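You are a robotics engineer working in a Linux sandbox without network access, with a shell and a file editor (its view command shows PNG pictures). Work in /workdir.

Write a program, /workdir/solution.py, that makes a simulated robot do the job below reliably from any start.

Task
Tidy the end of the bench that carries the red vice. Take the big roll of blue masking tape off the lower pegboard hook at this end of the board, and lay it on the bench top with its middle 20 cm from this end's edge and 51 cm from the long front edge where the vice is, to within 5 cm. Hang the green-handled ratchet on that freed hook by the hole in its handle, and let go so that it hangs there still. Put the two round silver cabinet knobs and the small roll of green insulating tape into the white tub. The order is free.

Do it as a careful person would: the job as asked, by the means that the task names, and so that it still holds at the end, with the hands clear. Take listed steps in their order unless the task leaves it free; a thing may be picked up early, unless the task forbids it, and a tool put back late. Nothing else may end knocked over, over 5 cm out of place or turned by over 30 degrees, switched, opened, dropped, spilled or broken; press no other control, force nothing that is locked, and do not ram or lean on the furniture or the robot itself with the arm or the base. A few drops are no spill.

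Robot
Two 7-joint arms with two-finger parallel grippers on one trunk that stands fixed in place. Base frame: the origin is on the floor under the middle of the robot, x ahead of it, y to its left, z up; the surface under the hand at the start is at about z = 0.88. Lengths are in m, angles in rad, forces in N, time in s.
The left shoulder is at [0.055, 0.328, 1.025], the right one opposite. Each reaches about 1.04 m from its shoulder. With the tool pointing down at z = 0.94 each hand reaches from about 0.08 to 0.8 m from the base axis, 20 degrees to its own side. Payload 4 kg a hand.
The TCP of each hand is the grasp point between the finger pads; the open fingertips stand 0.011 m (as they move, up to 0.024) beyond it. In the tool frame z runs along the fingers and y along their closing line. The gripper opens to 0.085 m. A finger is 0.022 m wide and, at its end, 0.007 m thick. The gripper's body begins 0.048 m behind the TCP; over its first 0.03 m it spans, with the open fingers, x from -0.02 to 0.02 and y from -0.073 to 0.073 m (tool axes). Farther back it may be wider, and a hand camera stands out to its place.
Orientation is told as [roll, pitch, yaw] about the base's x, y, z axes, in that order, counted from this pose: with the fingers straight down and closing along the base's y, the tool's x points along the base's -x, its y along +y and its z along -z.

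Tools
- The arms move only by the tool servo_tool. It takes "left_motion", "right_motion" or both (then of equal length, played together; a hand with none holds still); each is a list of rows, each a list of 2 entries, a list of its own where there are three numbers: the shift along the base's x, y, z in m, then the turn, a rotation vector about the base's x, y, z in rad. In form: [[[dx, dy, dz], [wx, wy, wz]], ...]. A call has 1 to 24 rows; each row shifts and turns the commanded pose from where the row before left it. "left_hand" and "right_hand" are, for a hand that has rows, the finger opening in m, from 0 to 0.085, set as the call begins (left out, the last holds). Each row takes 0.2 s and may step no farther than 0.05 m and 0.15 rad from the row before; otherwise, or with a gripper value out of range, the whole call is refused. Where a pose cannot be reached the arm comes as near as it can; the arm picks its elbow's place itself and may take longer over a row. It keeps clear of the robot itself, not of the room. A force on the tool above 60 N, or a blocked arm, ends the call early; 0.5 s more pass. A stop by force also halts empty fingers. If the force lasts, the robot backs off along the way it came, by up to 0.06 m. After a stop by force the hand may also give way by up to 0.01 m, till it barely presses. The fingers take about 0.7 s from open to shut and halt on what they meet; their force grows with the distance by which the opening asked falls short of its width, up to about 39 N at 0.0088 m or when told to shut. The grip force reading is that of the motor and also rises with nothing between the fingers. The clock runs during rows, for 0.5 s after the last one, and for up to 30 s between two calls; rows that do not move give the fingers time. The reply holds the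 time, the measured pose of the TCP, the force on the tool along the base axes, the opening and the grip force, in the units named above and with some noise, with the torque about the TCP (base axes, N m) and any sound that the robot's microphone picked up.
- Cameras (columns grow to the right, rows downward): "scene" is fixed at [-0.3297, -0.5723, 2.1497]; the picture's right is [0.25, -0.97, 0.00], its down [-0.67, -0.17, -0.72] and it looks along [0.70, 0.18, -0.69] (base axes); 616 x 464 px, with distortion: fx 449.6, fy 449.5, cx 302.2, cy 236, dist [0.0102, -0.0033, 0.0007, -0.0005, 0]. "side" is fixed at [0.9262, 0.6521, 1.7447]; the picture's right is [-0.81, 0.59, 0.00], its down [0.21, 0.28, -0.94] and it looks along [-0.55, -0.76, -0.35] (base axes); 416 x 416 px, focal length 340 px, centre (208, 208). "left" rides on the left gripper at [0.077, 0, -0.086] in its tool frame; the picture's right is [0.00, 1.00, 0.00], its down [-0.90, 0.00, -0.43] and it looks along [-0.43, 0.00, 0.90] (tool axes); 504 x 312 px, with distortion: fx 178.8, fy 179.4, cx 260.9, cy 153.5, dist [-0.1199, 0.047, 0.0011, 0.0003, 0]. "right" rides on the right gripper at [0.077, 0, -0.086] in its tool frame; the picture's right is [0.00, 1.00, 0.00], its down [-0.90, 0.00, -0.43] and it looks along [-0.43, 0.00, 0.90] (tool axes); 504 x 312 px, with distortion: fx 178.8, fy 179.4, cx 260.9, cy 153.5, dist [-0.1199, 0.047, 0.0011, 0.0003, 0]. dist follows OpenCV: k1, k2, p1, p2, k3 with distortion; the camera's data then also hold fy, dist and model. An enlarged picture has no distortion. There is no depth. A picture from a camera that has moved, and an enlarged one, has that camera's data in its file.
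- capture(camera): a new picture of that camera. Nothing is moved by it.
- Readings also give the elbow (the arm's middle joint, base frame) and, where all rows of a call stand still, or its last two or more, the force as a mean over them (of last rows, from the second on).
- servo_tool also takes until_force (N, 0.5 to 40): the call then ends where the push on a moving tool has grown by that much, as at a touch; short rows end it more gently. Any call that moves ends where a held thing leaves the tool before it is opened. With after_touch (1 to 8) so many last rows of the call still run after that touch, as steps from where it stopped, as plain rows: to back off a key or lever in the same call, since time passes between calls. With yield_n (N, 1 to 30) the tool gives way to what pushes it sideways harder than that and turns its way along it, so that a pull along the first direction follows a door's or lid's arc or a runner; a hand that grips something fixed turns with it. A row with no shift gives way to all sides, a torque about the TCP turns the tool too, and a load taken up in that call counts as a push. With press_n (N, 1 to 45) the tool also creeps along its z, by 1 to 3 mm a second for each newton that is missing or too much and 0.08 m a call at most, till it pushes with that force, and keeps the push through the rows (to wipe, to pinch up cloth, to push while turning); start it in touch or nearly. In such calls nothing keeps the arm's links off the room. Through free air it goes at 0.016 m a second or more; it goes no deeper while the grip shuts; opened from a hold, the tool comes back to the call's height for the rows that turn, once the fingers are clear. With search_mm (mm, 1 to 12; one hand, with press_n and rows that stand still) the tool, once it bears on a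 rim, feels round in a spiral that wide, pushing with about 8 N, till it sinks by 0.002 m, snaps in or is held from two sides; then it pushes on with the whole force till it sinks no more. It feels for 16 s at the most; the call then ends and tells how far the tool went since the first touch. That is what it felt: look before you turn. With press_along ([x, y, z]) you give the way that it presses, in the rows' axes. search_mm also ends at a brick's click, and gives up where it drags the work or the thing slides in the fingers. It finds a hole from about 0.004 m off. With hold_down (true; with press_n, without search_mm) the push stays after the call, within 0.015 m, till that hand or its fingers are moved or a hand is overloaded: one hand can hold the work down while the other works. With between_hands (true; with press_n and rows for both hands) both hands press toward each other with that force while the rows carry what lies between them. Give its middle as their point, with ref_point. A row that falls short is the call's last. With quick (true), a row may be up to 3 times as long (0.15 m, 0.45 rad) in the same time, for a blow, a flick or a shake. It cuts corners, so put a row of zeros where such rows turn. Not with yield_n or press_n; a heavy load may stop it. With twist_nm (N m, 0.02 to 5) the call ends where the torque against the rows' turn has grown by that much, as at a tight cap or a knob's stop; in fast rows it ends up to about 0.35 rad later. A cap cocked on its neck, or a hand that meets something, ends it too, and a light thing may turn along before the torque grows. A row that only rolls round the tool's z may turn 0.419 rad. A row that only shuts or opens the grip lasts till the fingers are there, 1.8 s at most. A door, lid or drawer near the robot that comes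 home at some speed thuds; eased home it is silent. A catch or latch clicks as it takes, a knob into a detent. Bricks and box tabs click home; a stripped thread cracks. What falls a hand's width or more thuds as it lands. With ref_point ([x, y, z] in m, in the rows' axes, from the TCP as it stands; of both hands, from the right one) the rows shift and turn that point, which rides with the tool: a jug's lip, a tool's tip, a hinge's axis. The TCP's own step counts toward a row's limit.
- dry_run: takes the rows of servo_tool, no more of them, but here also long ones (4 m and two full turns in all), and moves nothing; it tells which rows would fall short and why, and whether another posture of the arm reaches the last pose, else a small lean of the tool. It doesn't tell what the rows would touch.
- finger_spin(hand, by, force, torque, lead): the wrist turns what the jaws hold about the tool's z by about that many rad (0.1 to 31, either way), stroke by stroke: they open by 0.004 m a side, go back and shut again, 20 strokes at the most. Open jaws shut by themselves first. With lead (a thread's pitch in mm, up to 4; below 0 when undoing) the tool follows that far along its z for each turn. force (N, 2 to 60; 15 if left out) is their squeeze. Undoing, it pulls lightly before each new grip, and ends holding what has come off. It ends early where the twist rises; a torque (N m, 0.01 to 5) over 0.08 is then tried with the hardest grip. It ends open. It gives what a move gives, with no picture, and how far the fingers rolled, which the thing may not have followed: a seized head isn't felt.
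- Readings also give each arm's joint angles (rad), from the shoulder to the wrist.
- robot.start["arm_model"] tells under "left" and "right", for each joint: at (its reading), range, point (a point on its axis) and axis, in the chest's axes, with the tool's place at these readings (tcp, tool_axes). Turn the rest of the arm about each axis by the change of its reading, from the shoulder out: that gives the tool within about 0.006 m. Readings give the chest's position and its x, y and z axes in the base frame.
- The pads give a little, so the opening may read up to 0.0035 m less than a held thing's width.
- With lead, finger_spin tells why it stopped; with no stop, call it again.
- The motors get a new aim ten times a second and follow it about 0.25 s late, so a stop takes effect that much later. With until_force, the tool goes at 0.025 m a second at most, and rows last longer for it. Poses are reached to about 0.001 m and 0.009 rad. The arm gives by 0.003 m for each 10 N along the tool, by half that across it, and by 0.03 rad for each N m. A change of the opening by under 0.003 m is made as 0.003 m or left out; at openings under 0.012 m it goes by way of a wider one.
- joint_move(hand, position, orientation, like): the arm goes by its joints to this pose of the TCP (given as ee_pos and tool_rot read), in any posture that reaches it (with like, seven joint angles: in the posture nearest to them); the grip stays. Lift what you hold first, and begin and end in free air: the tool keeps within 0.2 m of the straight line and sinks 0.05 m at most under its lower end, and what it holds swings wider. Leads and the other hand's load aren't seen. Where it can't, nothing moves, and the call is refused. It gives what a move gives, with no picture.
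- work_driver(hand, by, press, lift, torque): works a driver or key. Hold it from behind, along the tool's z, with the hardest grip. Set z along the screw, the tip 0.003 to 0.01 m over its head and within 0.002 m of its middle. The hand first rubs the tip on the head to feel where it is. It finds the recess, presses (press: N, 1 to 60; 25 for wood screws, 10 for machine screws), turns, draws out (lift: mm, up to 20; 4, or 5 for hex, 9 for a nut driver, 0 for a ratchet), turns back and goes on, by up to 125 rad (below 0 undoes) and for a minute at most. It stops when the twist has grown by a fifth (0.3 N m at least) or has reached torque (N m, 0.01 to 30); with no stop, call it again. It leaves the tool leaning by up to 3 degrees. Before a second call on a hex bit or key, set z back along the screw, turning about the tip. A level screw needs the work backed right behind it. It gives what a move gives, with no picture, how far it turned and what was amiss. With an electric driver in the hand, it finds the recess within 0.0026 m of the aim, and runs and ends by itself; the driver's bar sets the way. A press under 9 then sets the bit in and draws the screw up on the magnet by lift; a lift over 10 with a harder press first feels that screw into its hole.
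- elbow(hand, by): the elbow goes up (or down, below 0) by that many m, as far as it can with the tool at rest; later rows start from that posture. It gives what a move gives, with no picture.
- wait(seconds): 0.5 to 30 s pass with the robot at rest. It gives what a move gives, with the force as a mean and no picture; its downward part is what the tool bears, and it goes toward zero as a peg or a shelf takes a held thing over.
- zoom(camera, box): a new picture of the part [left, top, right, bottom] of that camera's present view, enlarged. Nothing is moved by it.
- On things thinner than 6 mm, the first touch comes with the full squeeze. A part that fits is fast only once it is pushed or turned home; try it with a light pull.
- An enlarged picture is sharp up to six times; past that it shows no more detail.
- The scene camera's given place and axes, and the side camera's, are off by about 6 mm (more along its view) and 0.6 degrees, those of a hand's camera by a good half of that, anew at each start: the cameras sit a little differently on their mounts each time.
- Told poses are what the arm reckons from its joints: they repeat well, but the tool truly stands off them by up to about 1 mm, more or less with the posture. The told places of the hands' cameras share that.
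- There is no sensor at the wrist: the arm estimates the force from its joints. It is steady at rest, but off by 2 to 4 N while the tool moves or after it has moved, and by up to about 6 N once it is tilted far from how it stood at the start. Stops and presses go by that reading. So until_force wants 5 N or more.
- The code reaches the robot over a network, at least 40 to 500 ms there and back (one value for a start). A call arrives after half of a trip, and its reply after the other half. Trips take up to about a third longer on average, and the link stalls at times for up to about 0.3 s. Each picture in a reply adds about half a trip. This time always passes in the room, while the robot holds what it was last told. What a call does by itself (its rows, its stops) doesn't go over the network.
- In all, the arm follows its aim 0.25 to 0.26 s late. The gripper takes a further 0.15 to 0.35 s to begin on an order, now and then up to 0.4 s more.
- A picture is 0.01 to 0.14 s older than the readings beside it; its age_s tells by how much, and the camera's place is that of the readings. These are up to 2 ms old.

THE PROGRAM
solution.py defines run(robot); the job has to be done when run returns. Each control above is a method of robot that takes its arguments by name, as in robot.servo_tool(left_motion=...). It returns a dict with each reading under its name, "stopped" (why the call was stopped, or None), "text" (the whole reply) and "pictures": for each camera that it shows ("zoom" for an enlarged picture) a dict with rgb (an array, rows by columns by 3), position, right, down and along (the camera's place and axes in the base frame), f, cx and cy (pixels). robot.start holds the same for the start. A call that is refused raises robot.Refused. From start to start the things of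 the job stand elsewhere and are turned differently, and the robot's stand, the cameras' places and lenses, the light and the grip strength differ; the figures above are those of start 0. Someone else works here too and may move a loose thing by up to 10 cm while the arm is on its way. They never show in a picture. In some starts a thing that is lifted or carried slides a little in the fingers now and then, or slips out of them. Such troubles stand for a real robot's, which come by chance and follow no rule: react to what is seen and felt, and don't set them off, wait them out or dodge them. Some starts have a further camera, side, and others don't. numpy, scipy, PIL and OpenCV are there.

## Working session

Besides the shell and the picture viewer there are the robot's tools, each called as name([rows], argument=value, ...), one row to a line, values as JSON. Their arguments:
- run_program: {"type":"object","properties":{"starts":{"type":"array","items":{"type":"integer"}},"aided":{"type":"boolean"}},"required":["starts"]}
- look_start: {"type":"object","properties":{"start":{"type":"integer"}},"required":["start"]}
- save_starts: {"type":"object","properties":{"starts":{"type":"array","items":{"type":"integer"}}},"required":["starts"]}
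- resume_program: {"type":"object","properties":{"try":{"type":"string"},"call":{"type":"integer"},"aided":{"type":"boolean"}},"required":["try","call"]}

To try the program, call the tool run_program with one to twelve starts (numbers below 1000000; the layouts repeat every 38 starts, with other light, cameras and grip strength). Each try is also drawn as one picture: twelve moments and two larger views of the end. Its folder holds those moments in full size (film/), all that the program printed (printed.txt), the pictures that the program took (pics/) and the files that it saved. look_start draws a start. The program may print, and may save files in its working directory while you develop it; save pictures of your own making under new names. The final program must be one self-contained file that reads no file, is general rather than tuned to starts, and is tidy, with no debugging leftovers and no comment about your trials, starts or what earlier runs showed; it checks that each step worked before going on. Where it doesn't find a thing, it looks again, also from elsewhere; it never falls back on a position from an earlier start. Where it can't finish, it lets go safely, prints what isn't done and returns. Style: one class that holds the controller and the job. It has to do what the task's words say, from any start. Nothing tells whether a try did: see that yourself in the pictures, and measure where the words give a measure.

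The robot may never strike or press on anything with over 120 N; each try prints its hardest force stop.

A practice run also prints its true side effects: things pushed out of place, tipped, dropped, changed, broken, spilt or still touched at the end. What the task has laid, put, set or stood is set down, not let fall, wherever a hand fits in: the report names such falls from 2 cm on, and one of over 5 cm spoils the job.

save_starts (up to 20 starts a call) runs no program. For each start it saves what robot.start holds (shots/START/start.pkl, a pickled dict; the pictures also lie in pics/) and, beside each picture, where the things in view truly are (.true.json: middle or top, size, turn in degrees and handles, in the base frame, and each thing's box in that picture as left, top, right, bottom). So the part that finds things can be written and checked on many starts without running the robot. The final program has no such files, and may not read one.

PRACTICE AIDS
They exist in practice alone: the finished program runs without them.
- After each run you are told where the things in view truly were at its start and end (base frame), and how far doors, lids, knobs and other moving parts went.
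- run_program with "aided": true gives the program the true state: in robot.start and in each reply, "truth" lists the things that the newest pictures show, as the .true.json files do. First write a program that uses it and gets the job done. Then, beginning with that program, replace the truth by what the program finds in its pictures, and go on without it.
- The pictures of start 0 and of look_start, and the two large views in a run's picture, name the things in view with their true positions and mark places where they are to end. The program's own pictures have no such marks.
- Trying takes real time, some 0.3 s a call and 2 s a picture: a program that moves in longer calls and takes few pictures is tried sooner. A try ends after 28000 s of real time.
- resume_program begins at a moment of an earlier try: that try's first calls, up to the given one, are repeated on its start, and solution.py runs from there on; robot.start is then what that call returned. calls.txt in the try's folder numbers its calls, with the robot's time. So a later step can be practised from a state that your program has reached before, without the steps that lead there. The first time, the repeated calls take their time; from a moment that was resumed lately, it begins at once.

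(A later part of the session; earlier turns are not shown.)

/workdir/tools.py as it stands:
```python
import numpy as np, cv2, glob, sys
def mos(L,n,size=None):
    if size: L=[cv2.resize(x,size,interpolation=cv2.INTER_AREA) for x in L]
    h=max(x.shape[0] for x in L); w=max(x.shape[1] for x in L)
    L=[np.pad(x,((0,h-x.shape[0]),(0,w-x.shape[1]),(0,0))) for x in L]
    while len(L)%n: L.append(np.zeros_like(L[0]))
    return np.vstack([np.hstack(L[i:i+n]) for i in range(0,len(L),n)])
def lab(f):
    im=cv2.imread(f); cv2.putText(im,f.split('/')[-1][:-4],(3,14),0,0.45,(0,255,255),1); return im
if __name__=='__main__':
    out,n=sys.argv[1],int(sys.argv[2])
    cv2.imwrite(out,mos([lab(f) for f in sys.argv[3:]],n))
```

View /workdir/view/a.png

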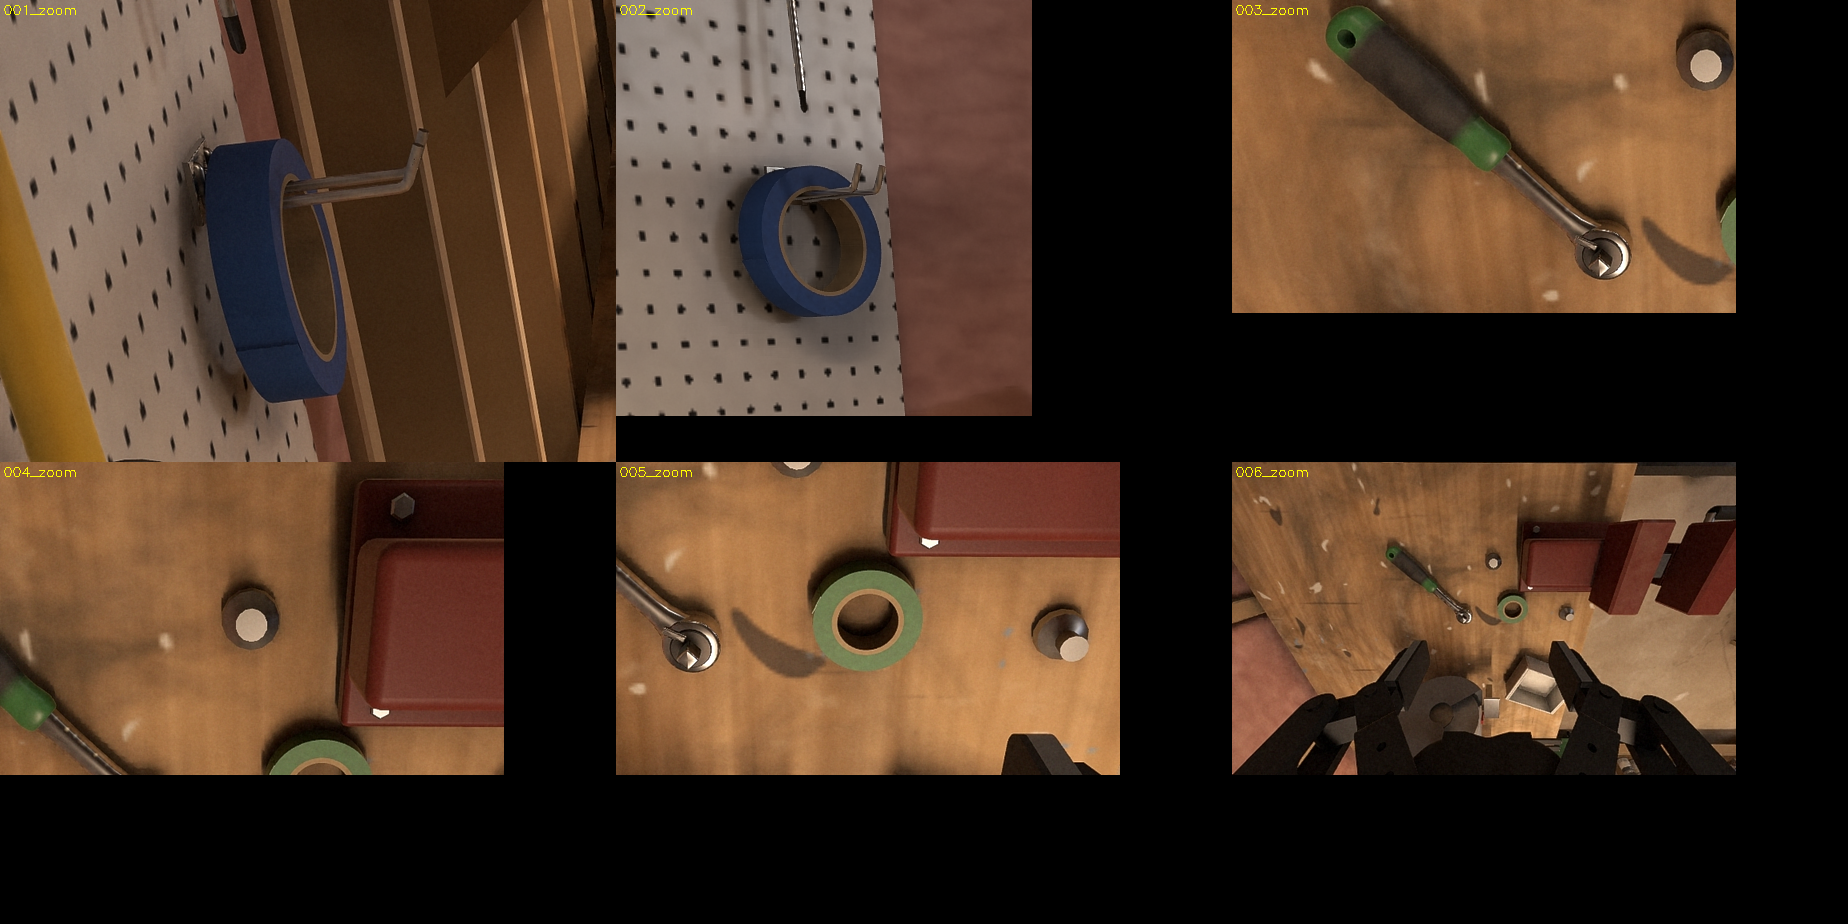

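```bash
cd /workdir; cat > lib.py <<'EOF'
import numpy as np, cv2, pickle
from scipy.spatial.transform import Rotation as Rot
from scipy.optimize import least_squares
R0=np.diag([-1.,1,-1])
def unit(v): v=np.asarray(v,float); return v/np.linalg.norm(v)
def rv(v): return cv2.Rodrigues(np.asarray(v,float))[0]
def logR(R): return Rot.from_matrix(R).as_rotvec()
def from_rpy(a): return Rot.from_euler('xyz',a).as_matrix()@R0
def to_rpy(R): return Rot.from_matrix(R@R0).as_euler('xyz')
def frame(z,x):
    z=unit(z); x=unit(np.asarray(x,float)-z*np.dot(x,z)); return np.column_stack([x,np.cross(z,x),z])
class Arm:
    def __init__(s,start,side='right'):
        m=start['arm_model'][side]; c=np.array(start['chest position'])
        s.at=np.array(m['at']); s.lim=np.array(m['range']); s.pt=np.array(m['point'])+c
        s.ax=np.array([unit(a) for a in m['axis']]); s.tcp=np.array(m['tcp'])+c; s.R=np.array(m['tool_axes']).T
        u,_,vt=np.linalg.svd(s.R); s.R=u@vt
    def fk(s,q):
        R=np.eye(3); t=np.zeros(3); P=np.zeros((7,3)); A=np.zeros((7,3))
        for i in range(7):
            P[i]=R@s.pt[i]+t; A[i]=R@s.ax[i]
            r=rv(s.ax[i]*(q[i]-s.at[i])); t=t+R@(s.pt[i]-r@s.pt[i]); R=R@r
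        return R@s.tcp+t,R@s.R,P,A
    def ik(s,p,R,q0,n=100,margin=0.05):
        q=np.array(q0,float)
        for _ in range(n):
            t,r,P,A=s.fk(q)
            e=np.r_[p-t,0.3*logR(R@r.T)]
            if np.linalg.norm(e)<2e-4: return q
            J=np.vstack([np.cross(A,t-P).T,0.3*A.T])
            for _ in range(3):
                dq=J.T@np.linalg.solve(J@J.T+1e-4*np.eye(6),e)
                bad=((q<=s.lim[:,0]+margin+1e-6)&(dq<0))|((q>=s.lim[:,1]-margin-1e-6)&(dq>0))
                if not bad.any(): break
                J[:,bad]=0
            dq*=min(1,0.3/max(abs(dq).max(),1e-9))
            q=np.clip(q+dq,s.lim[:,0]+margin,s.lim[:,1]-margin)
        return None
def proj(p,X):
    d=np.asarray(X,float)-p['position']; z=d@p['along']
    x,y=d@p['right']/z,d@p['down']/z
    if 'dist' in p:
        k1,k2,p1,p2,k3=p['dist']; r=x*x+y*y; g=1+k1*r+k2*r*r
        x,y=x*g+2*p1*x*y+p2*(r+2*x*x),y*g+p1*(r+2*y*y)+2*p2*x*y
    return np.stack([p['cx']+p['f']*x,p['cy']+p.get('fy',p['f'])*y],-1)
def ray(p,uv):
    uv=np.asarray(uv,float)
    return (uv[...,0,None]-p['cx'])/p['f']*p['right']+(uv[...,1,None]-p['cy'])/p['f']*p['down']+p['along']
def onz(p,uv,z):
    d=ray(p,uv); return p['position']+d*((z-p['position'][2])/d[...,2])[...,None]
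class Ctl:
    def __init__(s,robot):
        s.robot=robot; s.r=robot.start; s.lens=None
        pic=robot.start['pictures'].get('right')
        if pic is None: pic=robot.capture(camera='right')['pictures']['right']
        s.lens=pic; p,R=s.pose()
        s.cpos=R.T@(pic['position']-p); s.cax=R.T@np.column_stack([pic['right'],pic['down'],pic['along']])
    def pose(s): return np.array(s.r['right_ee_pos']),from_rpy(s.r['right_tool_rot'])
    def q(s): return np.array(s.r['right_joint angles'])
    def move(s,p,R=None,step=0.04,turn=0.12,**kw):
        p0,Rn=s.pose(); R=Rn if R is None else R
        d=np.asarray(p)-p0; w=logR(R@Rn.T)
        n=int(max(1,np.ceil(np.linalg.norm(d)/step),np.ceil(np.linalg.norm(w)/turn)))
        rows=[[list(d/n),list(w/n)]]*n
        while rows:
            s.r=s.robot.servo_tool(right_motion=rows[:24],**kw); rows=rows[24:]
            if s.r['stopped']: print('STOP',s.r['stopped']); break
        s.say(p,R)
    def say(s,p,R):
        a,b=s.pose(); print('at',a,'err',np.round((a-p)*1000,1),np.round(logR(b@R.T),3),'q',s.q(),'F',s.r['right_contact_force'],s.r['right_torque'],'open',s.r['right_opening'],s.r['right_gripper_force'],'t',s.r['clock'])
    def jm(s,p,R,like=None):
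        kw={} if like is None else {'like':[float(x) for x in like]}
        s.r=s.robot.joint_move(hand='right',position=[float(x) for x in p],orientation=[float(x) for x in to_rpy(R)],**kw); s.say(p,R)
    def grip(s,w):
        s.r=s.robot.servo_tool(right_motion=[[[0,0,0],[0,0,0]]],right_hand=w); print('grip',s.r['right_opening'],s.r['right_gripper_force'],s.r['stopped'])
    def cam(s):
        p,R=s.pose(); A=R@s.cax
        return dict(s.lens,position=p+R@s.cpos,right=A[:,0],down=A[:,1],along=A[:,2])
    def zoom(s,X,k=6):
        u,v=proj(s.cam(),X); w,h=252/k,156/k
        u=np.clip(u,w,504-w); v=np.clip(v,h,312-h)
        return s.robot.zoom(camera='right',box=[int(u-w),int(v-h),int(u+w),int(v+h)])['pictures']['zoom']
    def zs(s,cam,X,w=30):
        u,v=proj(s.robot.start['pictures'][cam] if cam in s.robot.start['pictures'] else s.fixed(cam),X)
        return s.robot.zoom(camera=cam,box=[int(u-w),int(v-w),int(u+w),int(v+w)])['pictures']['zoom']
    def fixed(s,cam):
        s.robot.start['pictures'][cam]=s.robot.capture(camera=cam)['pictures'][cam]; return s.robot.start['pictures'][cam]
def campose(eye,target,up):
    """tool pose whose camera at eye looks at target, with picture-up toward up"""
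    a=unit(np.asarray(target,float)-eye); d=-unit(np.asarray(up,float)-a*np.dot(up,a)); r=np.cross(d,a)
    C=np.column_stack([[0,1,0],unit([-0.902,0,-0.432]),unit([-0.432,0,0.902])])
    R=np.column_stack([r,d,a])@C.T
    return np.asarray(eye)-R@[0.077,0,-0.086],R
EOF
cat > t1.py <<'EOF'
from lib import *
np.set_printoptions(precision=3,suppress=True,linewidth=150)
st=pickle.load(open('shots/1/start.pkl','rb')); A=Arm(st)
t,R,P,ax=A.fk(A.at); print(P, np.linalg.norm(np.diff(np.vstack([P,t]),axis=0),axis=1))
print(np.linalg.norm(P[3]-P[1]),np.linalg.norm(P[5]-P[3]))
t,R,P,ax=A.fk(np.zeros(7)); print(t,R,P,ax)
rng=np.random.default_rng(0)
hook=np.array([0.402,-0.75,1.635])
for eye,up in [([0.402,-0.55,1.635],[0,0,1]),([0.25,-0.66,1.635],[0,0,1]),([0.52,-0.6,1.635],[0,0,1]),([0.402,-0.6,1.5],[0,0,1]),([0.2,-0.72,1.63],[0,0,1])]:
    p,R=campose(np.array(eye),hook,up)
    print(eye,p,R[:,2])
    for k in range(12):
        q=A.ik(p,R,A.at if k==0 else rng.uniform(A.lim[:,0],A.lim[:,1]))
        if q is not None: print('  ',k,q,A.fk(q)[2][3])
EOF
python3 t1.py
```

```text
[[ 0.06  -0.33   0.896]
 [ 0.055 -0.328  1.025]
 [ 0.075 -0.252  1.22 ]
 [ 0.105 -0.173  1.412]
 [ 0.284 -0.279  1.429]
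 [ 0.373 -0.335  1.439]
 [ 0.374 -0.335  1.271]] [0.129 0.21  0.211 0.209 0.106 0.167 0.142]
0.42086749696311776 0.3144516179001151
[ 0.06  -0.329  2.069] [[-1. -0.  0.]
 [ 0. -1.  0.]
 [ 0.  0.  1.]] [[ 0.06  -0.33   0.896]
 [ 0.06  -0.336  1.025]
 [ 0.06  -0.342  1.235]
 [ 0.06  -0.336  1.445]
 [ 0.06  -0.329  1.654]
 [ 0.06  -0.329  1.76 ]
 [ 0.06  -0.329  1.927]] [[ 0.  0.  1.]
 [ 0.  1.  0.]
 [ 0. -0. -1.]
 [ 0.  1.  0.]
 [ 0.  0. -1.]
 [ 0.  1. -0.]
 [-0. -0. -1.]]
[0.402, -0.55, 1.635] [ 0.402 -0.661  1.603] [ 0.    -0.902  0.432]
   0 [-2.344 -0.635 -1.197  1.388  1.197  0.557 -1.585] [ 0.231 -0.141  1.36 ]
   1 [ 1.949 -0.632  1.208  1.441  2.843  1.925 -0.992] [ 0.159 -0.553  1.368]
   3 [ 2.878 -1.242  0.13   1.416  1.227 -1.297 -3.004] [ 0.446 -0.428  1.161]
   4 [-2.929 -1.163 -0.406  1.404 -1.361  0.691  0.19 ] [ 0.437 -0.243  1.189]
   5 [-0.739  1.031 -2.383  1.398 -2.564  1.857 -0.311] [ 0.314 -0.584  1.245]
   6 [ 0.592  0.962  2.391  1.435 -0.353  0.322 -0.407] [ 0.358 -0.15   1.262]
   7 [ 2.134 -0.854  0.969  1.438 -3.002  1.958 -0.632] [ 0.234 -0.591  1.305]
   9 [-0.211  1.242 -2.995  1.412  1.276 -1.305 -3.004] [ 0.445 -0.431  1.161]
   10 [-0.249  0.081 -0.108  1.41   2.02   1.409 -1.559] [ 0.091 -0.344  1.444]
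   11 [ 0.519  1.021  2.473  1.433  2.438 -0.383  3.   ] [ 0.381 -0.166  1.241]
[0.25, -0.66, 1.635] [ 0.345 -0.716  1.603] [ 0.776 -0.46   0.432]
   0 [-1.428 -0.154 -0.029  1.632  1.065 -0.899 -1.318] [ 0.045 -0.267  1.44 ]
   1 [ 3.004  0.27  -2.195  1.614 -1.974  0.627  2.033] [-0.044 -0.3    1.432]
   2 [ 0.43   0.361  2.362  1.657 -2.247  1.331  1.493] [ 0.206 -0.281  1.417]
   3 [ 1.97  -1.152 -0.167  1.63  -0.577 -1.611  3.004] [ 0.215 -0.683  1.195]
   5 [-0.718  1.027  2.712  1.648 -0.115 -1.798 -2.817] [ 0.321 -0.581  1.24 ]
   6 [ 0.767 -0.854  0.715  1.654 -1.084 -0.395  1.907] [-0.162 -0.553  1.304]
   7 [-2.551 -0.245 -0.826  1.613  0.956 -1.168 -1.515] [ 0.144 -0.264  1.432]
   8 [ 1.784 -1.173 -0.02   1.634 -0.731 -1.47   2.822] [ 0.147 -0.708  1.188]
   9 [ 1.293 -1.106  0.36   1.643  2.119  0.997 -0.723] [-0.038 -0.693  1.215]
   10 [ 1.477  0.166  3.002  1.639  1.078 -1.008 -1.393] [ 0.084 -0.262  1.44 ]
   11 [ 0.505 -0.683  0.837  1.655 -0.4   -0.142  0.975] [-0.166 -0.463  1.354]
[0.52, -0.6, 1.635] [ 0.451 -0.687  1.603] [-0.558 -0.709  0.432]
   1 [-0.116  0.98   2.409  0.242  2.984 -1.483  2.382] [ 0.407 -0.387  1.256]
   2 [-0.095  0.954  2.129  0.247 -3.004 -1.475  2.341] [ 0.403 -0.378  1.264]
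   3 [ 2.86  -1.012  0.37   0.225 -1.355  1.581 -0.687] [ 0.403 -0.424  1.249]
   4 [-0.115  0.847  1.06   0.244  1.197  1.55  -0.921] [ 0.376 -0.375  1.299]
   5 [-0.179  1.01   2.999  0.227 -0.783  1.538 -0.694] [ 0.408 -0.411  1.248]
   6 [ 2.806 -0.998  0.8    0.238 -1.812  1.641 -0.688] [ 0.394 -0.439  1.256]
   8 [-0.083  0.904  1.658  0.251 -2.522 -1.49   2.274] [ 0.392 -0.37   1.28 ]
   10 [-0.163  1.006  2.862  0.23  -0.638  1.522 -0.706] [ 0.409 -0.406  1.249]
   11 [ 2.769 -0.971  1.164  0.245  0.944 -1.688  2.428] [ 0.384 -0.447  1.267]
[0.402, -0.6, 1.5] [ 0.402 -0.704  1.55 ] [ 0.    -0.381  0.924]
   1 [-0.324  0.385  0.444  1.72  -0.45  -1.762  0.653] [ 0.21  -0.387  1.414]
   2 [-0.922  1.683 -2.672  1.696  1.143 -0.775  2.63 ] [ 0.299 -0.674  0.98 ]
   3 [-0.023  0.47   0.903  1.729  2.546  1.657 -2.667] [ 0.255 -0.342  1.398]
   4 [ 2.959 -0.454 -2.4    1.692 -0.536 -1.675  0.496] [ 0.248 -0.348  1.401]
   6 [ 2.595 -1.739 -0.128  1.703  0.875 -0.267 -3.004] [ 0.417 -0.541  0.953]
   7 [ 2.232 -0.378  2.853  1.718 -0.217 -1.841  0.86 ] [ 0.168 -0.441  1.416]
   8 [ 0.205  0.775  1.499  1.736  2.3    1.351 -3.001] [ 0.355 -0.28   1.321]
   10 [0.173 1.105 1.879 1.735 2.144 0.987 3.004] [ 0.435 -0.278  1.208]
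   11 [ 2.783 -1.681 -0.395  1.697  2.955  0.16   1.383] [ 0.453 -0.471  0.976]
[0.2, -0.72, 1.63] [ 0.31  -0.736  1.6  ] [ 0.881 -0.131  0.454]
   0 [-0.65   0.22   1.272  1.415  0.871 -1.688 -1.731] [ 0.132 -0.397  1.434]
   1 [ 2.104 -0.183 -2.32   1.369  0.956 -1.645 -1.694] [ 0.115 -0.392  1.437]
   2 [-2.172  1.078 -2.393  1.371  0.534  0.381  0.398] [-0.162 -0.625  1.228]
   3 [ 0.839 -1.025  0.809  1.409 -3.003 -0.35  -2.469] [-0.173 -0.601  1.247]
   4 [-1.787  1.256 -2.878  1.386 -1.626 -0.836  3.004] [-0.043 -0.717  1.157]
   5 [ 1.623 -0.13  -2.928  1.386 -2.069  1.554  1.515] [ 0.081 -0.385  1.442]
   6 [-1.69   1.271 -2.993  1.388 -1.504 -0.961  2.997] [-0.006 -0.727  1.15 ]
   7 [ 1.466 -1.274  0.056  1.392 -1.476 -1.054  3.004] [ 0.023 -0.731  1.148]
   8 [ 2.41  -0.331 -1.771  1.362  0.719 -1.796 -1.844] [ 0.175 -0.416  1.421]
   10 [-0.574  0.296  1.467  1.416  0.763 -1.765 -1.807] [ 0.162 -0.409  1.425]
```

```bash
cd /workdir; cat > e.py <<'EOF'
def run(robot):
    np.set_printoptions(precision=4,suppress=True,linewidth=170)
    c=Ctl(robot); A=Arm(robot.start)
    # ratchet close ups
    ax=np.array([np.cos(np.radians(44)),np.sin(np.radians(44)),0]); mid=np.array([0.396,-0.448,0.892])
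    hole=mid-ax*0.088
    p,R=c.pose()
    c.move(hole+[0.077,0,0.08],R); c.zoom(hole); c.zoom(mid,1.3)
    c.move(hole+[0.02,0,0.05],R); c.zoom(hole)
    c.move(mid+[0.04,0,0.08],R); c.zoom(mid,1.3)
    p,R2=campose(mid+[-0.12,0.12,0.12],mid,[0,0,-1]); 
    p,R2=campose(mid+[-0.13,0.13,0.16],mid,[0,0,1])
    c.move([0.374,-0.335,1.2],R)
    hook=np.array([0.402,-0.75,1.635])
    p,R=campose(np.array([0.402,-0.55,1.635]),hook,[0,0,1])
    c.jm(p,R,like=[-2.344,-0.635,-1.197,1.388,1.197,0.557,-1.585])
    robot.capture(camera='right'); c.zoom(hook-[0,0,0.02],3); c.zoom(hook)
    for eye in ([0.3,-0.58,1.635],[0.25,-0.66,1.635],[0.21,-0.71,1.635]):
        p,R=campose(np.array(eye),hook,[0,0,1]); c.move(p,R); c.zoom(hook-[0,0.02,0.02],2.5); c.zoom(hook+[0,0.02,0])
EOF
cat lib.py e.py > solution.py
```

```text
(no output)
```

run_program(starts=[1])

```text
start 1: the program ran to its end; ended at 24 s after 21 calls; force stops 0; side effects: none; picture: runs/004_start1/film.png
truly, at the start (base frame, m): masking tape middle [0.402, -0.794, 1.591], turned -11.0 degrees; ratchet middle [0.396, -0.448, 0.896], turned 44.0 degrees; bottom right pegboard hook top [0.402, -0.761, 1.629], turned 180.0 degrees; insulating tape middle [0.438, -0.289, 0.889], turned -11.0 degrees; weighing tub inside top [0.643, -0.212, 0.883], turned -114.0 degrees; cabinet knob middle [0.345, -0.33, 0.892], turned -28.0 degrees; cabinet knob middle [0.451, -0.172, 0.892], turned -45.0 degrees; vice jaw middle [0.34, -0.097, 0.958], slid to 0.0 (shut 0.0, open 0.064); weighing tub middle [0.643, -0.212, 0.905], turned -114.0 degrees; vice screw handle middle [0.316, -0.007, 0.93], turned to 0.0 degrees (shut 0.0, open 3840.0); bench grinder wheels middle [0.77, -0.43, 1.005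], turned to 0.0 degrees (shut 0.0, open 180.0)
truly, at the end (base frame, m): masking tape middle [0.402, -0.794, 1.591], turned -11.0 degrees; ratchet middle [0.396, -0.448, 0.896], turned 44.0 degrees; bottom right pegboard hook top [0.402, -0.761, 1.629], turned 180.0 degrees; insulating tape middle [0.438, -0.289, 0.889], turned -11.0 degrees; weighing tub inside top [0.643, -0.212, 0.883], turned -114.0 degrees; cabinet knob middle [0.345, -0.33, 0.892], turned -28.0 degrees; cabinet knob middle [0.451, -0.172, 0.892], turned -45.0 degrees; cross screwdriver middle [0.402, -0.799, 1.788], turned -124.0 degrees; vice screw handle middle [0.316, -0.007, 0.93], turned to 0.0 degrees (shut 0.0, open 3840.0); rubber mallet middle [0.733, -0.8, 1.73], turned 89.0 degrees
truly, parts that move: vice jaw slides from 0 (shut) to 64 (open) mm: 0 at the start, 0 to 0 on the way, 0 at the end; vice screw handle turns from 0 (shut) to 3840 (open) degrees: 0 at the start, 0 to 0 on the way, 0 at the end; bench grinder wheels turns from 0 (shut) to 180 (open) degrees: 0 at the start, 0 to 0 on the way, 0 at the end; bench grinder switch turns from -7 (shut) to 7 (open) degrees: -7 at the start, -7 to -7 on the way, -7 at the end
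at [ 0.4089 -0.5096  0.9717] err [-0.8 -0.5 -0.3] [0.003 0.004 0.   ] q [-2.822 -0.555 -1.852  1.758 -0.56   1.269 -2.032] F [1.5, 1.2, -0.6] [-0.4, 0.31, -0.05] open 0.0851 0.1 t 1.8
at [ 0.3526 -0.5082  0.9426] err [-0.1  0.9  0.6] [ 0.002 -0.003  0.   ] q [-2.793 -0.487 -1.808  1.965 -0.538  1.114 -1.93 ] F [2.3, 1.1, -1.3] [-0.25, 0.32, -0.12] open 0.0851 0.1 t 3.4
at [ 0.4362 -0.4493  0.9716] err [ 0.2 -1.3 -0.4] [-0.003  0.    -0.002] q [-2.641 -0.571 -1.827  1.756 -0.576  1.272 -2.189] F [1.0, 0.5, -1.5] [-0.29, 0.24, 0.07] open 0.0851 0.1 t 5.6
at [ 0.3751 -0.3344  1.2003] err [1.1 0.6 0.3] [-0.005  0.    -0.002] q [-1.974 -0.325 -1.396  1.323 -0.33   1.859 -2.653] F [1.4, 0.9, -0.8] [-0.26, 0.16, -0.08] open 0.0851 0.1 t 8.7
at [ 0.4022 -0.6604  1.6027] err [ 0.2  0.4 -0. ] [-0.003 -0.003  0.003] q [-2.288 -0.52  -1.337  1.391  1.422  0.712 -1.677] F [0.7, 1.3, -3.3] [-0.69, -0.12, -0.32] open 0.0851 0.0 t 14.7
at [ 0.3568 -0.6749  1.6032] err [-0.2  0.1  0.5] [ 0.003  0.005 -0.005] q [-1.189 -0.326 -0.34   1.721  2.503  0.335 -2.553] F [1.6, 2.7, -2.3] [-0.25, -0.32, -0.6] open 0.0851 0.0 t 18.1
at [ 0.345  -0.7164  1.6028] err [-0.4  0.1  0.1] [-0.004  0.002  0.001] q [ 0.464 -0.658  0.852  1.655  3.081  0.127 -2.536] F [1.7, 1.9, 0.0] [-0.05, -0.23, -0.52] open 0.0851 0.1 t 21.1
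at [ 0.3196 -0.7327  1.6019] err [ 1.1 -0.1 -0.8] [ 0.003 -0.001  0.004] q [ 0.74  -0.92   0.892  1.436  2.943 -0.298 -2.236] F [2.5, 1.7, -1.0] [-0.1, -0.23, -0.47] open 0.0851 0.0 t 23.5
```

```bash
cd /workdir; python3 tools.py view/a.png 4 $(ls runs/004_start1/pics/*.png | grep -v /000)
```

```text
(no output)
```

View /workdir/view/a.png

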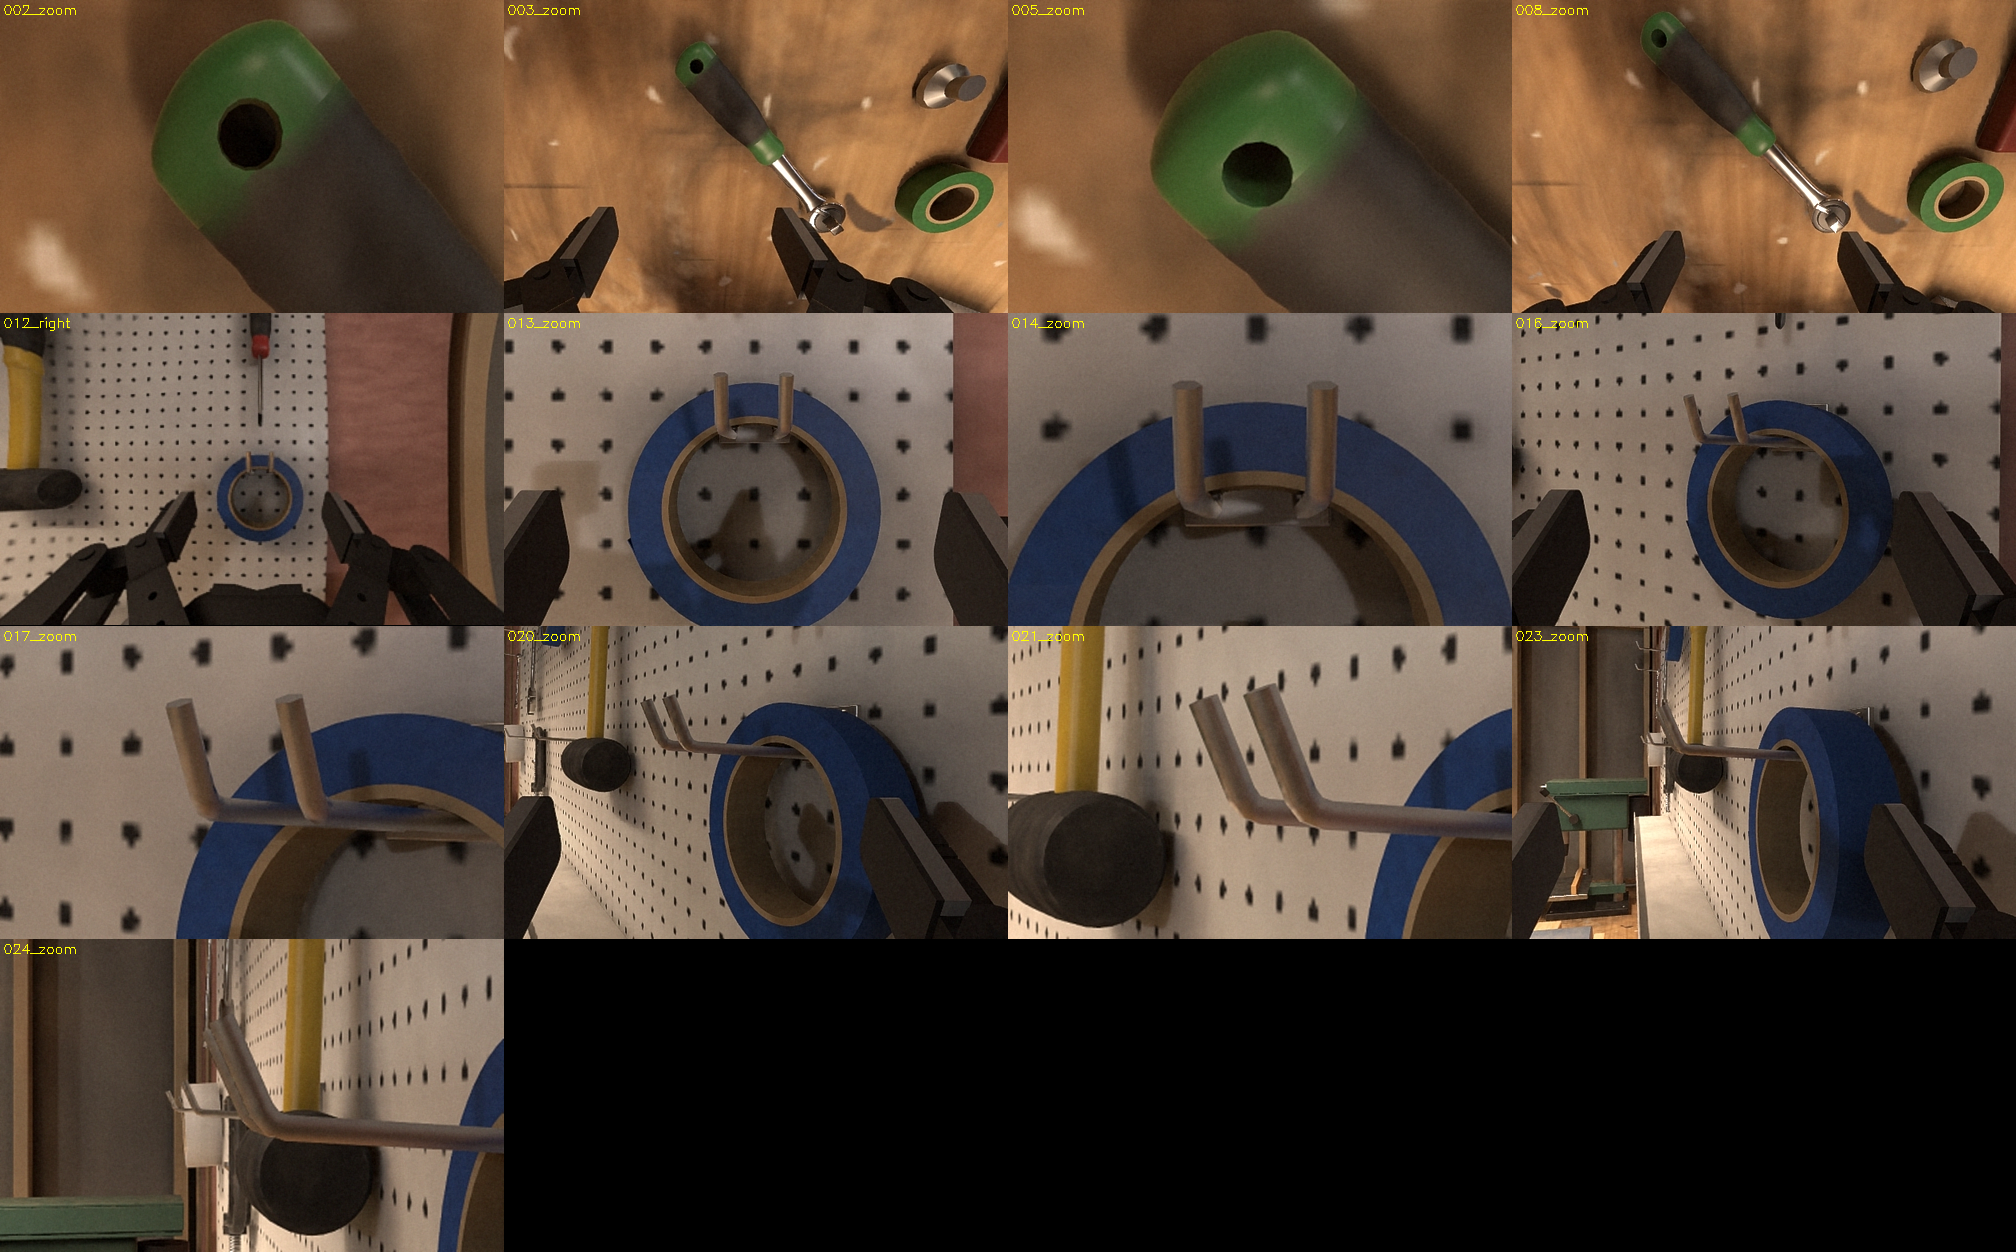

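```bash
cd /workdir; cat >> tools.py <<'EOF'
import json
def load(f):
    f=f.replace('.png','').replace('.json','')
    p=json.load(open(f+'.json'))
    for k in ('position','right','down','along','dist'):
        if k in p: p[k]=np.array(p[k],float)
    p['rgb']=cv2.imread(f+'.png')[...,::-1].copy(); return p
def tri(obs):
    from lib import ray,unit,proj
    A=np.zeros((3,3)); b=np.zeros(3)
    for p,uv in obs:
        d=unit(ray(p,uv)); M=np.eye(3)-np.outer(d,d); A+=M; b+=M@p['position']
    X=np.linalg.solve(A,b); return X,[np.round(proj(p,X)-uv,1) for p,uv in obs]
EOF
cat > t2.py <<'EOF'
from lib import *; from tools import *
np.set_printoptions(precision=4,suppress=True,linewidth=150)
D='runs/004_start1/pics/'
a,b,c,d=[load(D+n+'_zoom') for n in ('014','017','021','024')]
print([p['f'] for p in (a,b,c,d)])
print('tip far',tri([(a,(179,72)),(b,(179,77)),(c,(197,75))]))
print('tip near',tri([(a,(314,73)),(b,(289,73)),(c,(253,64)),(d,(224,80))]))
print('bend near',tri([(a,(312,192)),(b,(312,184)),(c,(303,182)),(d,(273,187))]))
print('bend far',tri([(a,(181,191)),(b,(207,181)),(c,(246,184))]))
def onx(p,uv,x):
    r=ray(p,uv); return p['position']+r*(x-p['position'][0])/r[0]
for uv in [(224,80),(273,187),(500,201)]: print(onx(d,uv,0.391))
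print('width',30/a['f']*np.linalg.norm(a['position']-[0.39,-0.71,1.65]))
h=load(D+'002_zoom'); g=load(D+'005_zoom'); k=load(D+'003_zoom'); m=load(D+'008_zoom')
X,e=tri([(h,(250,134)),(g,(249,174)),(m,(147,38))]); print('hole',X,e)
for uv in [(218,134),(283,134),(250,98),(250,170)]: print(onz(h,uv,X[2])-X)
for uv in [(155,150),(335,75),(195,55)]: print(onz(h,uv,0.892)-X)
print(onz(k,(826-504,215),0.895),onz(m,(1831-1512,213),0.895), onz(k,(765-504,148),0.895))
EOF
python3 t2.py; python3 -c "
import cv2,numpy as np
L=[cv2.imread('runs/004_start1/pics/%s_zoom.png'%n) for n in ('002','005')]
L=[cv2.resize((255*(x/255.)**0.5).astype('uint8')[20:270,130:400],None,fx=3,fy=3) for x in L]
cv2.imwrite('view/a.png',np.hstack(L))"
```

```text
[1062.7, 1061.0, 1057.5, 1059.3]
tip far (array([ 0.4141, -0.7246,  1.65  ]), [array([-0. ,  0.7]), array([-0.1,  0.8]), array([-0. , -1.7])])
tip near (array([ 0.3918, -0.7245,  1.6498]), [array([ 0.4, -0. ]), array([-0.6,  0.6]), array([ 0.1, -0.6]), array([ 0.2, -0. ])])
bend near (array([ 0.392 , -0.7328,  1.6314]), [array([-1. , -8.1]), array([1.5, 2.3]), array([-0.9,  6. ]), array([-0.2,  0.5])])
bend far (array([ 0.4146, -0.7335,  1.6313]), [array([-0.6, -6. ]), array([0.9, 3.9]), array([-0.6,  1.8])])
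[ 0.391  -0.7244  1.6498]
[ 0.391  -0.7327  1.6315]
[ 0.391  -0.7735  1.6287]
width 0.004561717612909877
hole [ 0.3284 -0.51    0.9056] [array([ 0.7, -0.3]), array([ 2.8, -2.1]), array([-0.7,  0.6])]
[ 0.     -0.0045  0.    ]
[0.     0.0045 0.    ]
[-0.0044 -0.0001  0.    ]
[ 0.0046 -0.0001  0.    ]
[ 0.0019 -0.0145 -0.0136]
[-0.008   0.0124 -0.0136]
[-0.0106 -0.0081 -0.0136]
[ 0.4507 -0.3906  0.895 ] [ 0.45   -0.3905  0.895 ] [ 0.3861 -0.4557  0.895 ]
```

View /workdir/view/a.png

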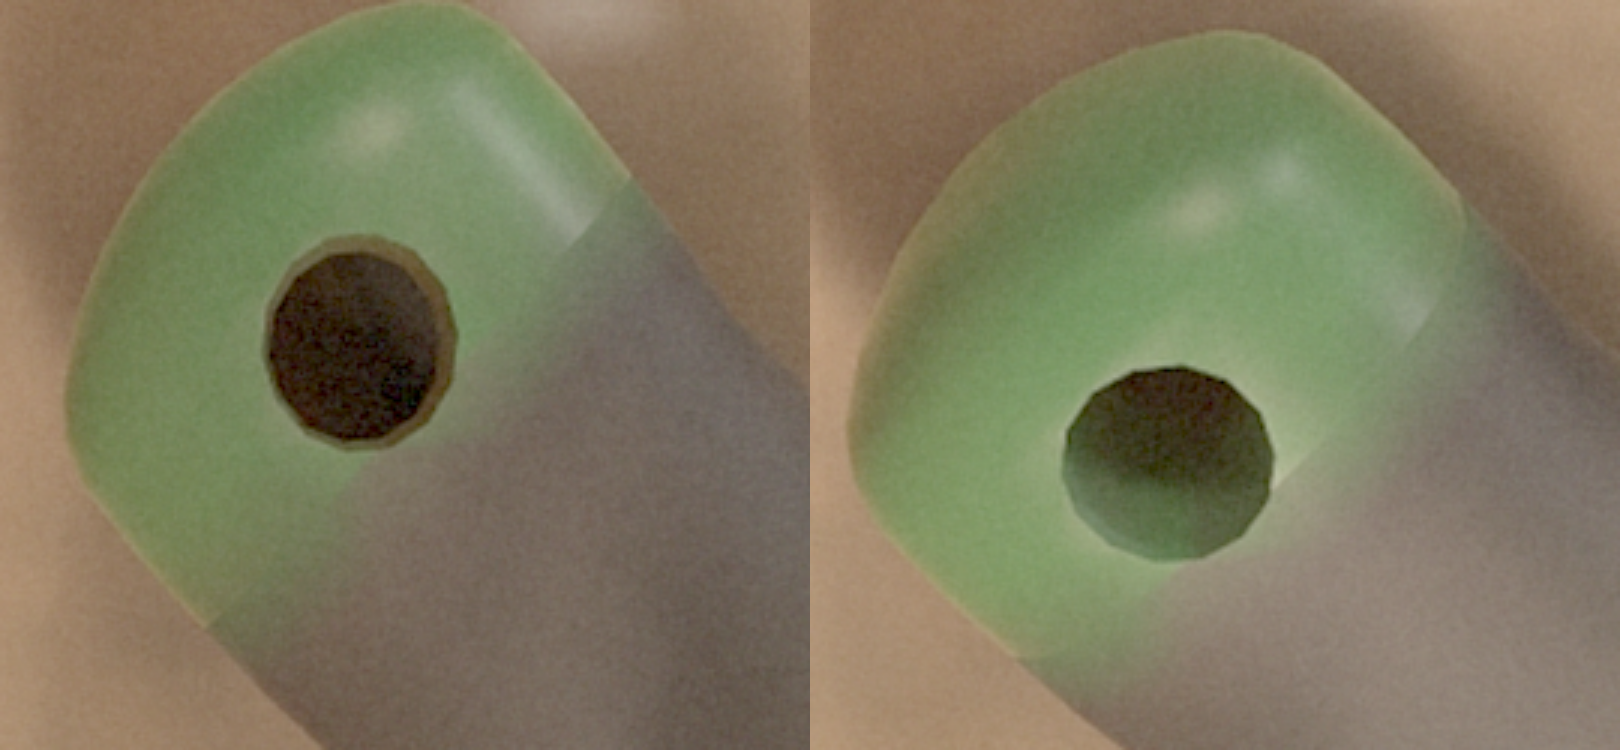

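```bash
cd /workdir; cat > e.py <<'EOF'
def run(robot):
    np.set_printoptions(precision=4,suppress=True,linewidth=170)
    c=Ctl(robot); A=Arm(robot.start)
    p,R=c.pose()
    # does the commanded pose persist?
    for d in ([0.01,0,0],[0,0,0],[0.001,0,0],[0.001,0,0],[-0.001,0,0],[-0.001,0,0],[-0.001,0,0],[0,0,0]):
        c.r=robot.servo_tool(right_motion=[[d,[0,0,0]]]); print(d,c.pose()[0],c.r['right_tool_rot'],c.r['clock'])
    Rd=frame([0,0,-1],[0,-1,0])
    c.move([0.40,-0.45,1.2],Rd)
    # left camera looks at the right gripper
    pl=np.array(c.r['left_ee_pos']); 
    t=np.radians(20); Rh=frame([0,-np.cos(t),np.sin(t)],[0,0,1])
    c.move([0.38,-0.58,1.4],frame([0,-1,-0.6],[0,0,1]))
    c.move([0.355,-0.68,1.5855],Rh,right_hand=0.042)
    c.zoom([0.39,-0.78,1.6],2)
    c.move([0.355,-0.74,1.5855],Rh)
    c.move([0.355,-0.777,1.5855],Rh,until_force=10)
    c.zoom([0.39,-0.78,1.6],2); c.zs('scene',[0.4,-0.75,1.6],50); c.zs('side',[0.4,-0.75,1.6],50)
    c.grip(0.0)
    c.move([0.355,-0.773,1.593],Rh,until_force=12)
    c.move([0.353,-0.745,1.598],Rh,until_force=12)
    c.zs('scene',[0.4,-0.75,1.6],50)
    c.move([0.351,-0.735,1.624],Rh,until_force=12)
    c.zoom([0.39,-0.75,1.63],2); c.zs('scene',[0.4,-0.75,1.6],50); c.zs('side',[0.4,-0.75,1.6],50)
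    c.move([0.351,-0.66,1.626],Rh,until_force=12)
    c.zoom([0.39,-0.75,1.63],2)
    Rl=rv([np.pi/2,0,0])@Rh
    c.move([0.353,-0.56,1.35],rv([np.pi/4,0,0])@Rh)
    c.move([0.353,-0.615,1.0],Rl)
    c.move([0.353,-0.615,0.925],Rl)
    c.move([0.353,-0.615,0.9],Rl,until_force=6)
    c.zoom([0.39,-0.62,0.9],2)
    c.grip(0.04)
    c.move([0.353,-0.615,1.05],Rl)
    robot.capture(camera='right')
EOF
cat lib.py e.py > solution.py
```

```text
(no output)
```

run_program(starts=[1])

```text
start 1: the program ran to its end; ended at 44 s after 35 calls; force stops 0; side effects: none; picture: runs/005_start1/film.png
truly, at the start (base frame, m): masking tape middle [0.402, -0.794, 1.591], turned -11.0 degrees; ratchet middle [0.396, -0.448, 0.896], turned 44.0 degrees; bottom right pegboard hook top [0.402, -0.761, 1.629], turned 180.0 degrees; insulating tape middle [0.438, -0.289, 0.889], turned -11.0 degrees; weighing tub inside top [0.643, -0.212, 0.883], turned -114.0 degrees; cabinet knob middle [0.345, -0.33, 0.892], turned -28.0 degrees; cabinet knob middle [0.451, -0.172, 0.892], turned -45.0 degrees; vice jaw middle [0.34, -0.097, 0.958], slid to 0.0 (shut 0.0, open 0.064); weighing tub middle [0.643, -0.212, 0.905], turned -114.0 degrees; vice screw handle middle [0.316, -0.007, 0.93], turned to 0.0 degrees (shut 0.0, open 3840.0); bench grinder wheels middle [0.77, -0.43, 1.005], turned to 0.0 degrees (shut 0.0, open 180.0)
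truly, at the end (base frame, m): 
truly, parts that move: vice jaw slides from 0 (shut) to 64 (open) mm: 0 at the start, 0 to 0 on the way, 0 at the end; vice screw handle turns from 0 (shut) to 3840 (open) degrees: 0 at the start, 0 to 0 on the way, 0 at the end; bench grinder wheels turns from 0 (shut) to 180 (open) degrees: 0 at the start, 0 to 0 on the way, 0 at the end; bench grinder switch turns from -7 (shut) to 7 (open) degrees: -7 at the start, -7 to -7 on the way, -7 at the end
open 0.0851 0.1 t 13.2
at [ 0.355  -0.6798  1.5847] err [ 0.   0.2 -0.8] [ 0.005  0.001 -0.009] q [-1.97  -0.251 -1.36   1.456  1.625  0.981 -1.6  ] F [0.4, 0.6, -2.9] [-0.53, -0.14, -0.32] open 0.0419 0.2 t 15.6
at [ 0.3548 -0.7397  1.5857] err [-0.2  0.3  0.2] [-0.005 -0.006  0.   ] q [-2.304 -0.223 -1.546  1.426  1.689  0.845 -1.698] F [-0.4, 2.4, -2.6] [-0.54, -0.03, -0.11] open 0.0419 0.1 t 16.9
at [ 0.3543 -0.7772  1.5858] err [-0.7 -0.2  0.3] [-0.004  0.002  0.001] q [-2.529 -0.288 -1.578  1.386  1.627  0.672 -1.735] F [0.2, 2.6, -1.8] [-0.43, -0.12, -0.22] open 0.0419 0.0 t 19.1
grip 0.0187 34.8 None
at [ 0.3535 -0.7727  1.5919] err [-1.5  0.3 -1.1] [0.005 0.002 0.003] q [-2.503 -0.272 -1.576  1.365  1.595  0.688 -1.677] F [-0.2, 1.1, -4.1] [-0.48, 0.11, -0.09] open 0.0187 34.8 t 22.9
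at [ 0.3522 -0.746   1.598 ] err [-0.8 -1.   0. ] [ 0.     0.004 -0.006] q [-2.349 -0.264 -1.501  1.374  1.592  0.761 -1.63 ] F [-0.2, 0.9, -3.3] [-0.46, -0.07, -0.23] open 0.0187 34.6 t 24.7
at [ 0.3511 -0.7351  1.6242] err [ 0.1 -0.1  0.2] [-0.002 -0.004  0.002] q [-2.32  -0.243 -1.504  1.295  1.534  0.784 -1.518] F [0.0, 2.0, -3.7] [-0.55, -0.05, -0.3] open 0.0187 35.0 t 26.9
at [ 0.3511 -0.6593  1.626 ] err [0.1 0.7 0. ] [-0.002 -0.002  0.003] q [-1.941 -0.286 -1.286  1.333  1.499  0.937 -1.443] F [0.6, 0.5, -4.5] [-0.71, -0.21, -0.24] open 0.0187 35.3 t 31.3
at [ 0.3529 -0.5589  1.3507] err [-0.1  1.1  0.7] [0.    0.007 0.005] q [-1.562 -0.264 -1.299  1.466  0.841  1.44  -1.309] F [2.9, -0.6, -2.4] [-0.3, 0.12, -0.43] open 0.0187 34.1 t 33.8
at [ 0.3528 -0.6158  0.9992] err [-0.2 -0.8 -0.8] [ 0.    -0.    -0.004] q [-1.475  0.396 -1.227  1.88   0.792  1.147 -1.632] F [1.7, 0.0, -1.2] [-0.14, 0.17, -0.02] open 0.0187 34.8 t 36.4
at [ 0.3531 -0.6146  0.9247] err [ 0.1  0.4 -0.3] [ 0.    -0.    -0.004] q [-1.344  0.504 -1.094  2.023  0.974  1.007 -1.852] F [1.5, 0.0, -2.8] [-0.31, 0.29, -0.18] open 0.0187 34.6 t 37.7
STOP stopped in row 1 (right hand): the force on the tool changed by as much as was asked; the commanded pose now lies on the row's line, as far along as the tool got
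at [ 0.354  -0.6149  0.9087] err [1.  0.1 8.7] [-0.004 -0.003 -0.001] q [-1.307  0.524 -1.049  2.051  1.018  0.969 -1.901] F [1.6, 0.3, -0.9] [-0.19, 0.17, -0.1] open 0.0184 34.7 t 39.4
grip 0.0403 0.0 None
at [ 0.3524 -0.6154  1.0506] err [-0.6 -0.4  0.6] [0.005 0.    0.   ] q [-1.552  0.339 -1.297  1.761  0.695  1.257 -1.497] F [1.9, 0.3, -1.9] [-0.26, 0.3, -0.15] open 0.0403 0.1 t 43.3
```

```bash
cd /workdir; head -12 runs/005_start1/printed.txt; python3 tools.py view/a.png 4 $(ls runs/005_start1/pics/*.png | grep -v /000)
```

```text
[0.01, 0, 0] [ 0.3836 -0.3356  1.1294] [0.0, -0.002, 0.0] 1.3
[0, 0, 0] [ 0.3836 -0.3356  1.1294] [0.0, -0.002, 0.0] 2.2
[0.001, 0, 0] [ 0.3845 -0.3358  1.1294] [0.0, -0.002, 0.0] 3.0
[0.001, 0, 0] [ 0.3861 -0.335   1.1294] [0.0, -0.002, 0.0] 3.9
[-0.001, 0, 0] [ 0.3851 -0.3353  1.1294] [0.0, -0.003, 0.0] 4.8
[-0.001, 0, 0] [ 0.3841 -0.335   1.1295] [0.0, -0.002, 0.0] 5.6
[-0.001, 0, 0] [ 0.3833 -0.3354  1.1295] [0.0, -0.003, 0.002] 6.5
[0, 0, 0] [ 0.3834 -0.3354  1.1295] [0.0, -0.002, 0.0] 7.3
at [ 0.4    -0.4501  1.1989] err [ 0.  -0.1 -1.1] [0.002 0.004 0.003] q [-2.702 -0.26  -1.963  1.204 -0.248  1.833 -0.904] F [2.2, 1.7, -1.5] [-0.41, 0.43, -0.04] open 0.0851 0.1 t 10.8
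at [ 0.3803 -0.5797  1.401 ] err [0.3 0.3 1. ] [-0.003 -0.006  0.006] q [-2.115 -0.218 -1.733  1.108  0.731  1.553 -1.077] F [1.9, 1.4, -2.7] [-0.59, 0.03, -0.38] open 0.0851 0.1 t 13.2
at [ 0.355  -0.6798  1.5847] err [ 0.   0.2 -0.8] [ 0.005  0.001 -0.009] q [-1.97  -0.251 -1.36   1.456  1.625  0.981 -1.6  ] F [0.4, 0.6, -2.9] [-0.53, -0.14, -0.32] open 0.0419 0.2 t 15.6
at [ 0.3548 -0.7397  1.5857] err [-0.2  0.3  0.2] [-0.005 -0.006  0.   ] q [-2.304 -0.223 -1.546  1.426  1.689  0.845 -1.698] F [-0.4, 2.4, -2.6] [-0.54, -0.03, -0.11] open 0.0419 0.1 t 16.9
```

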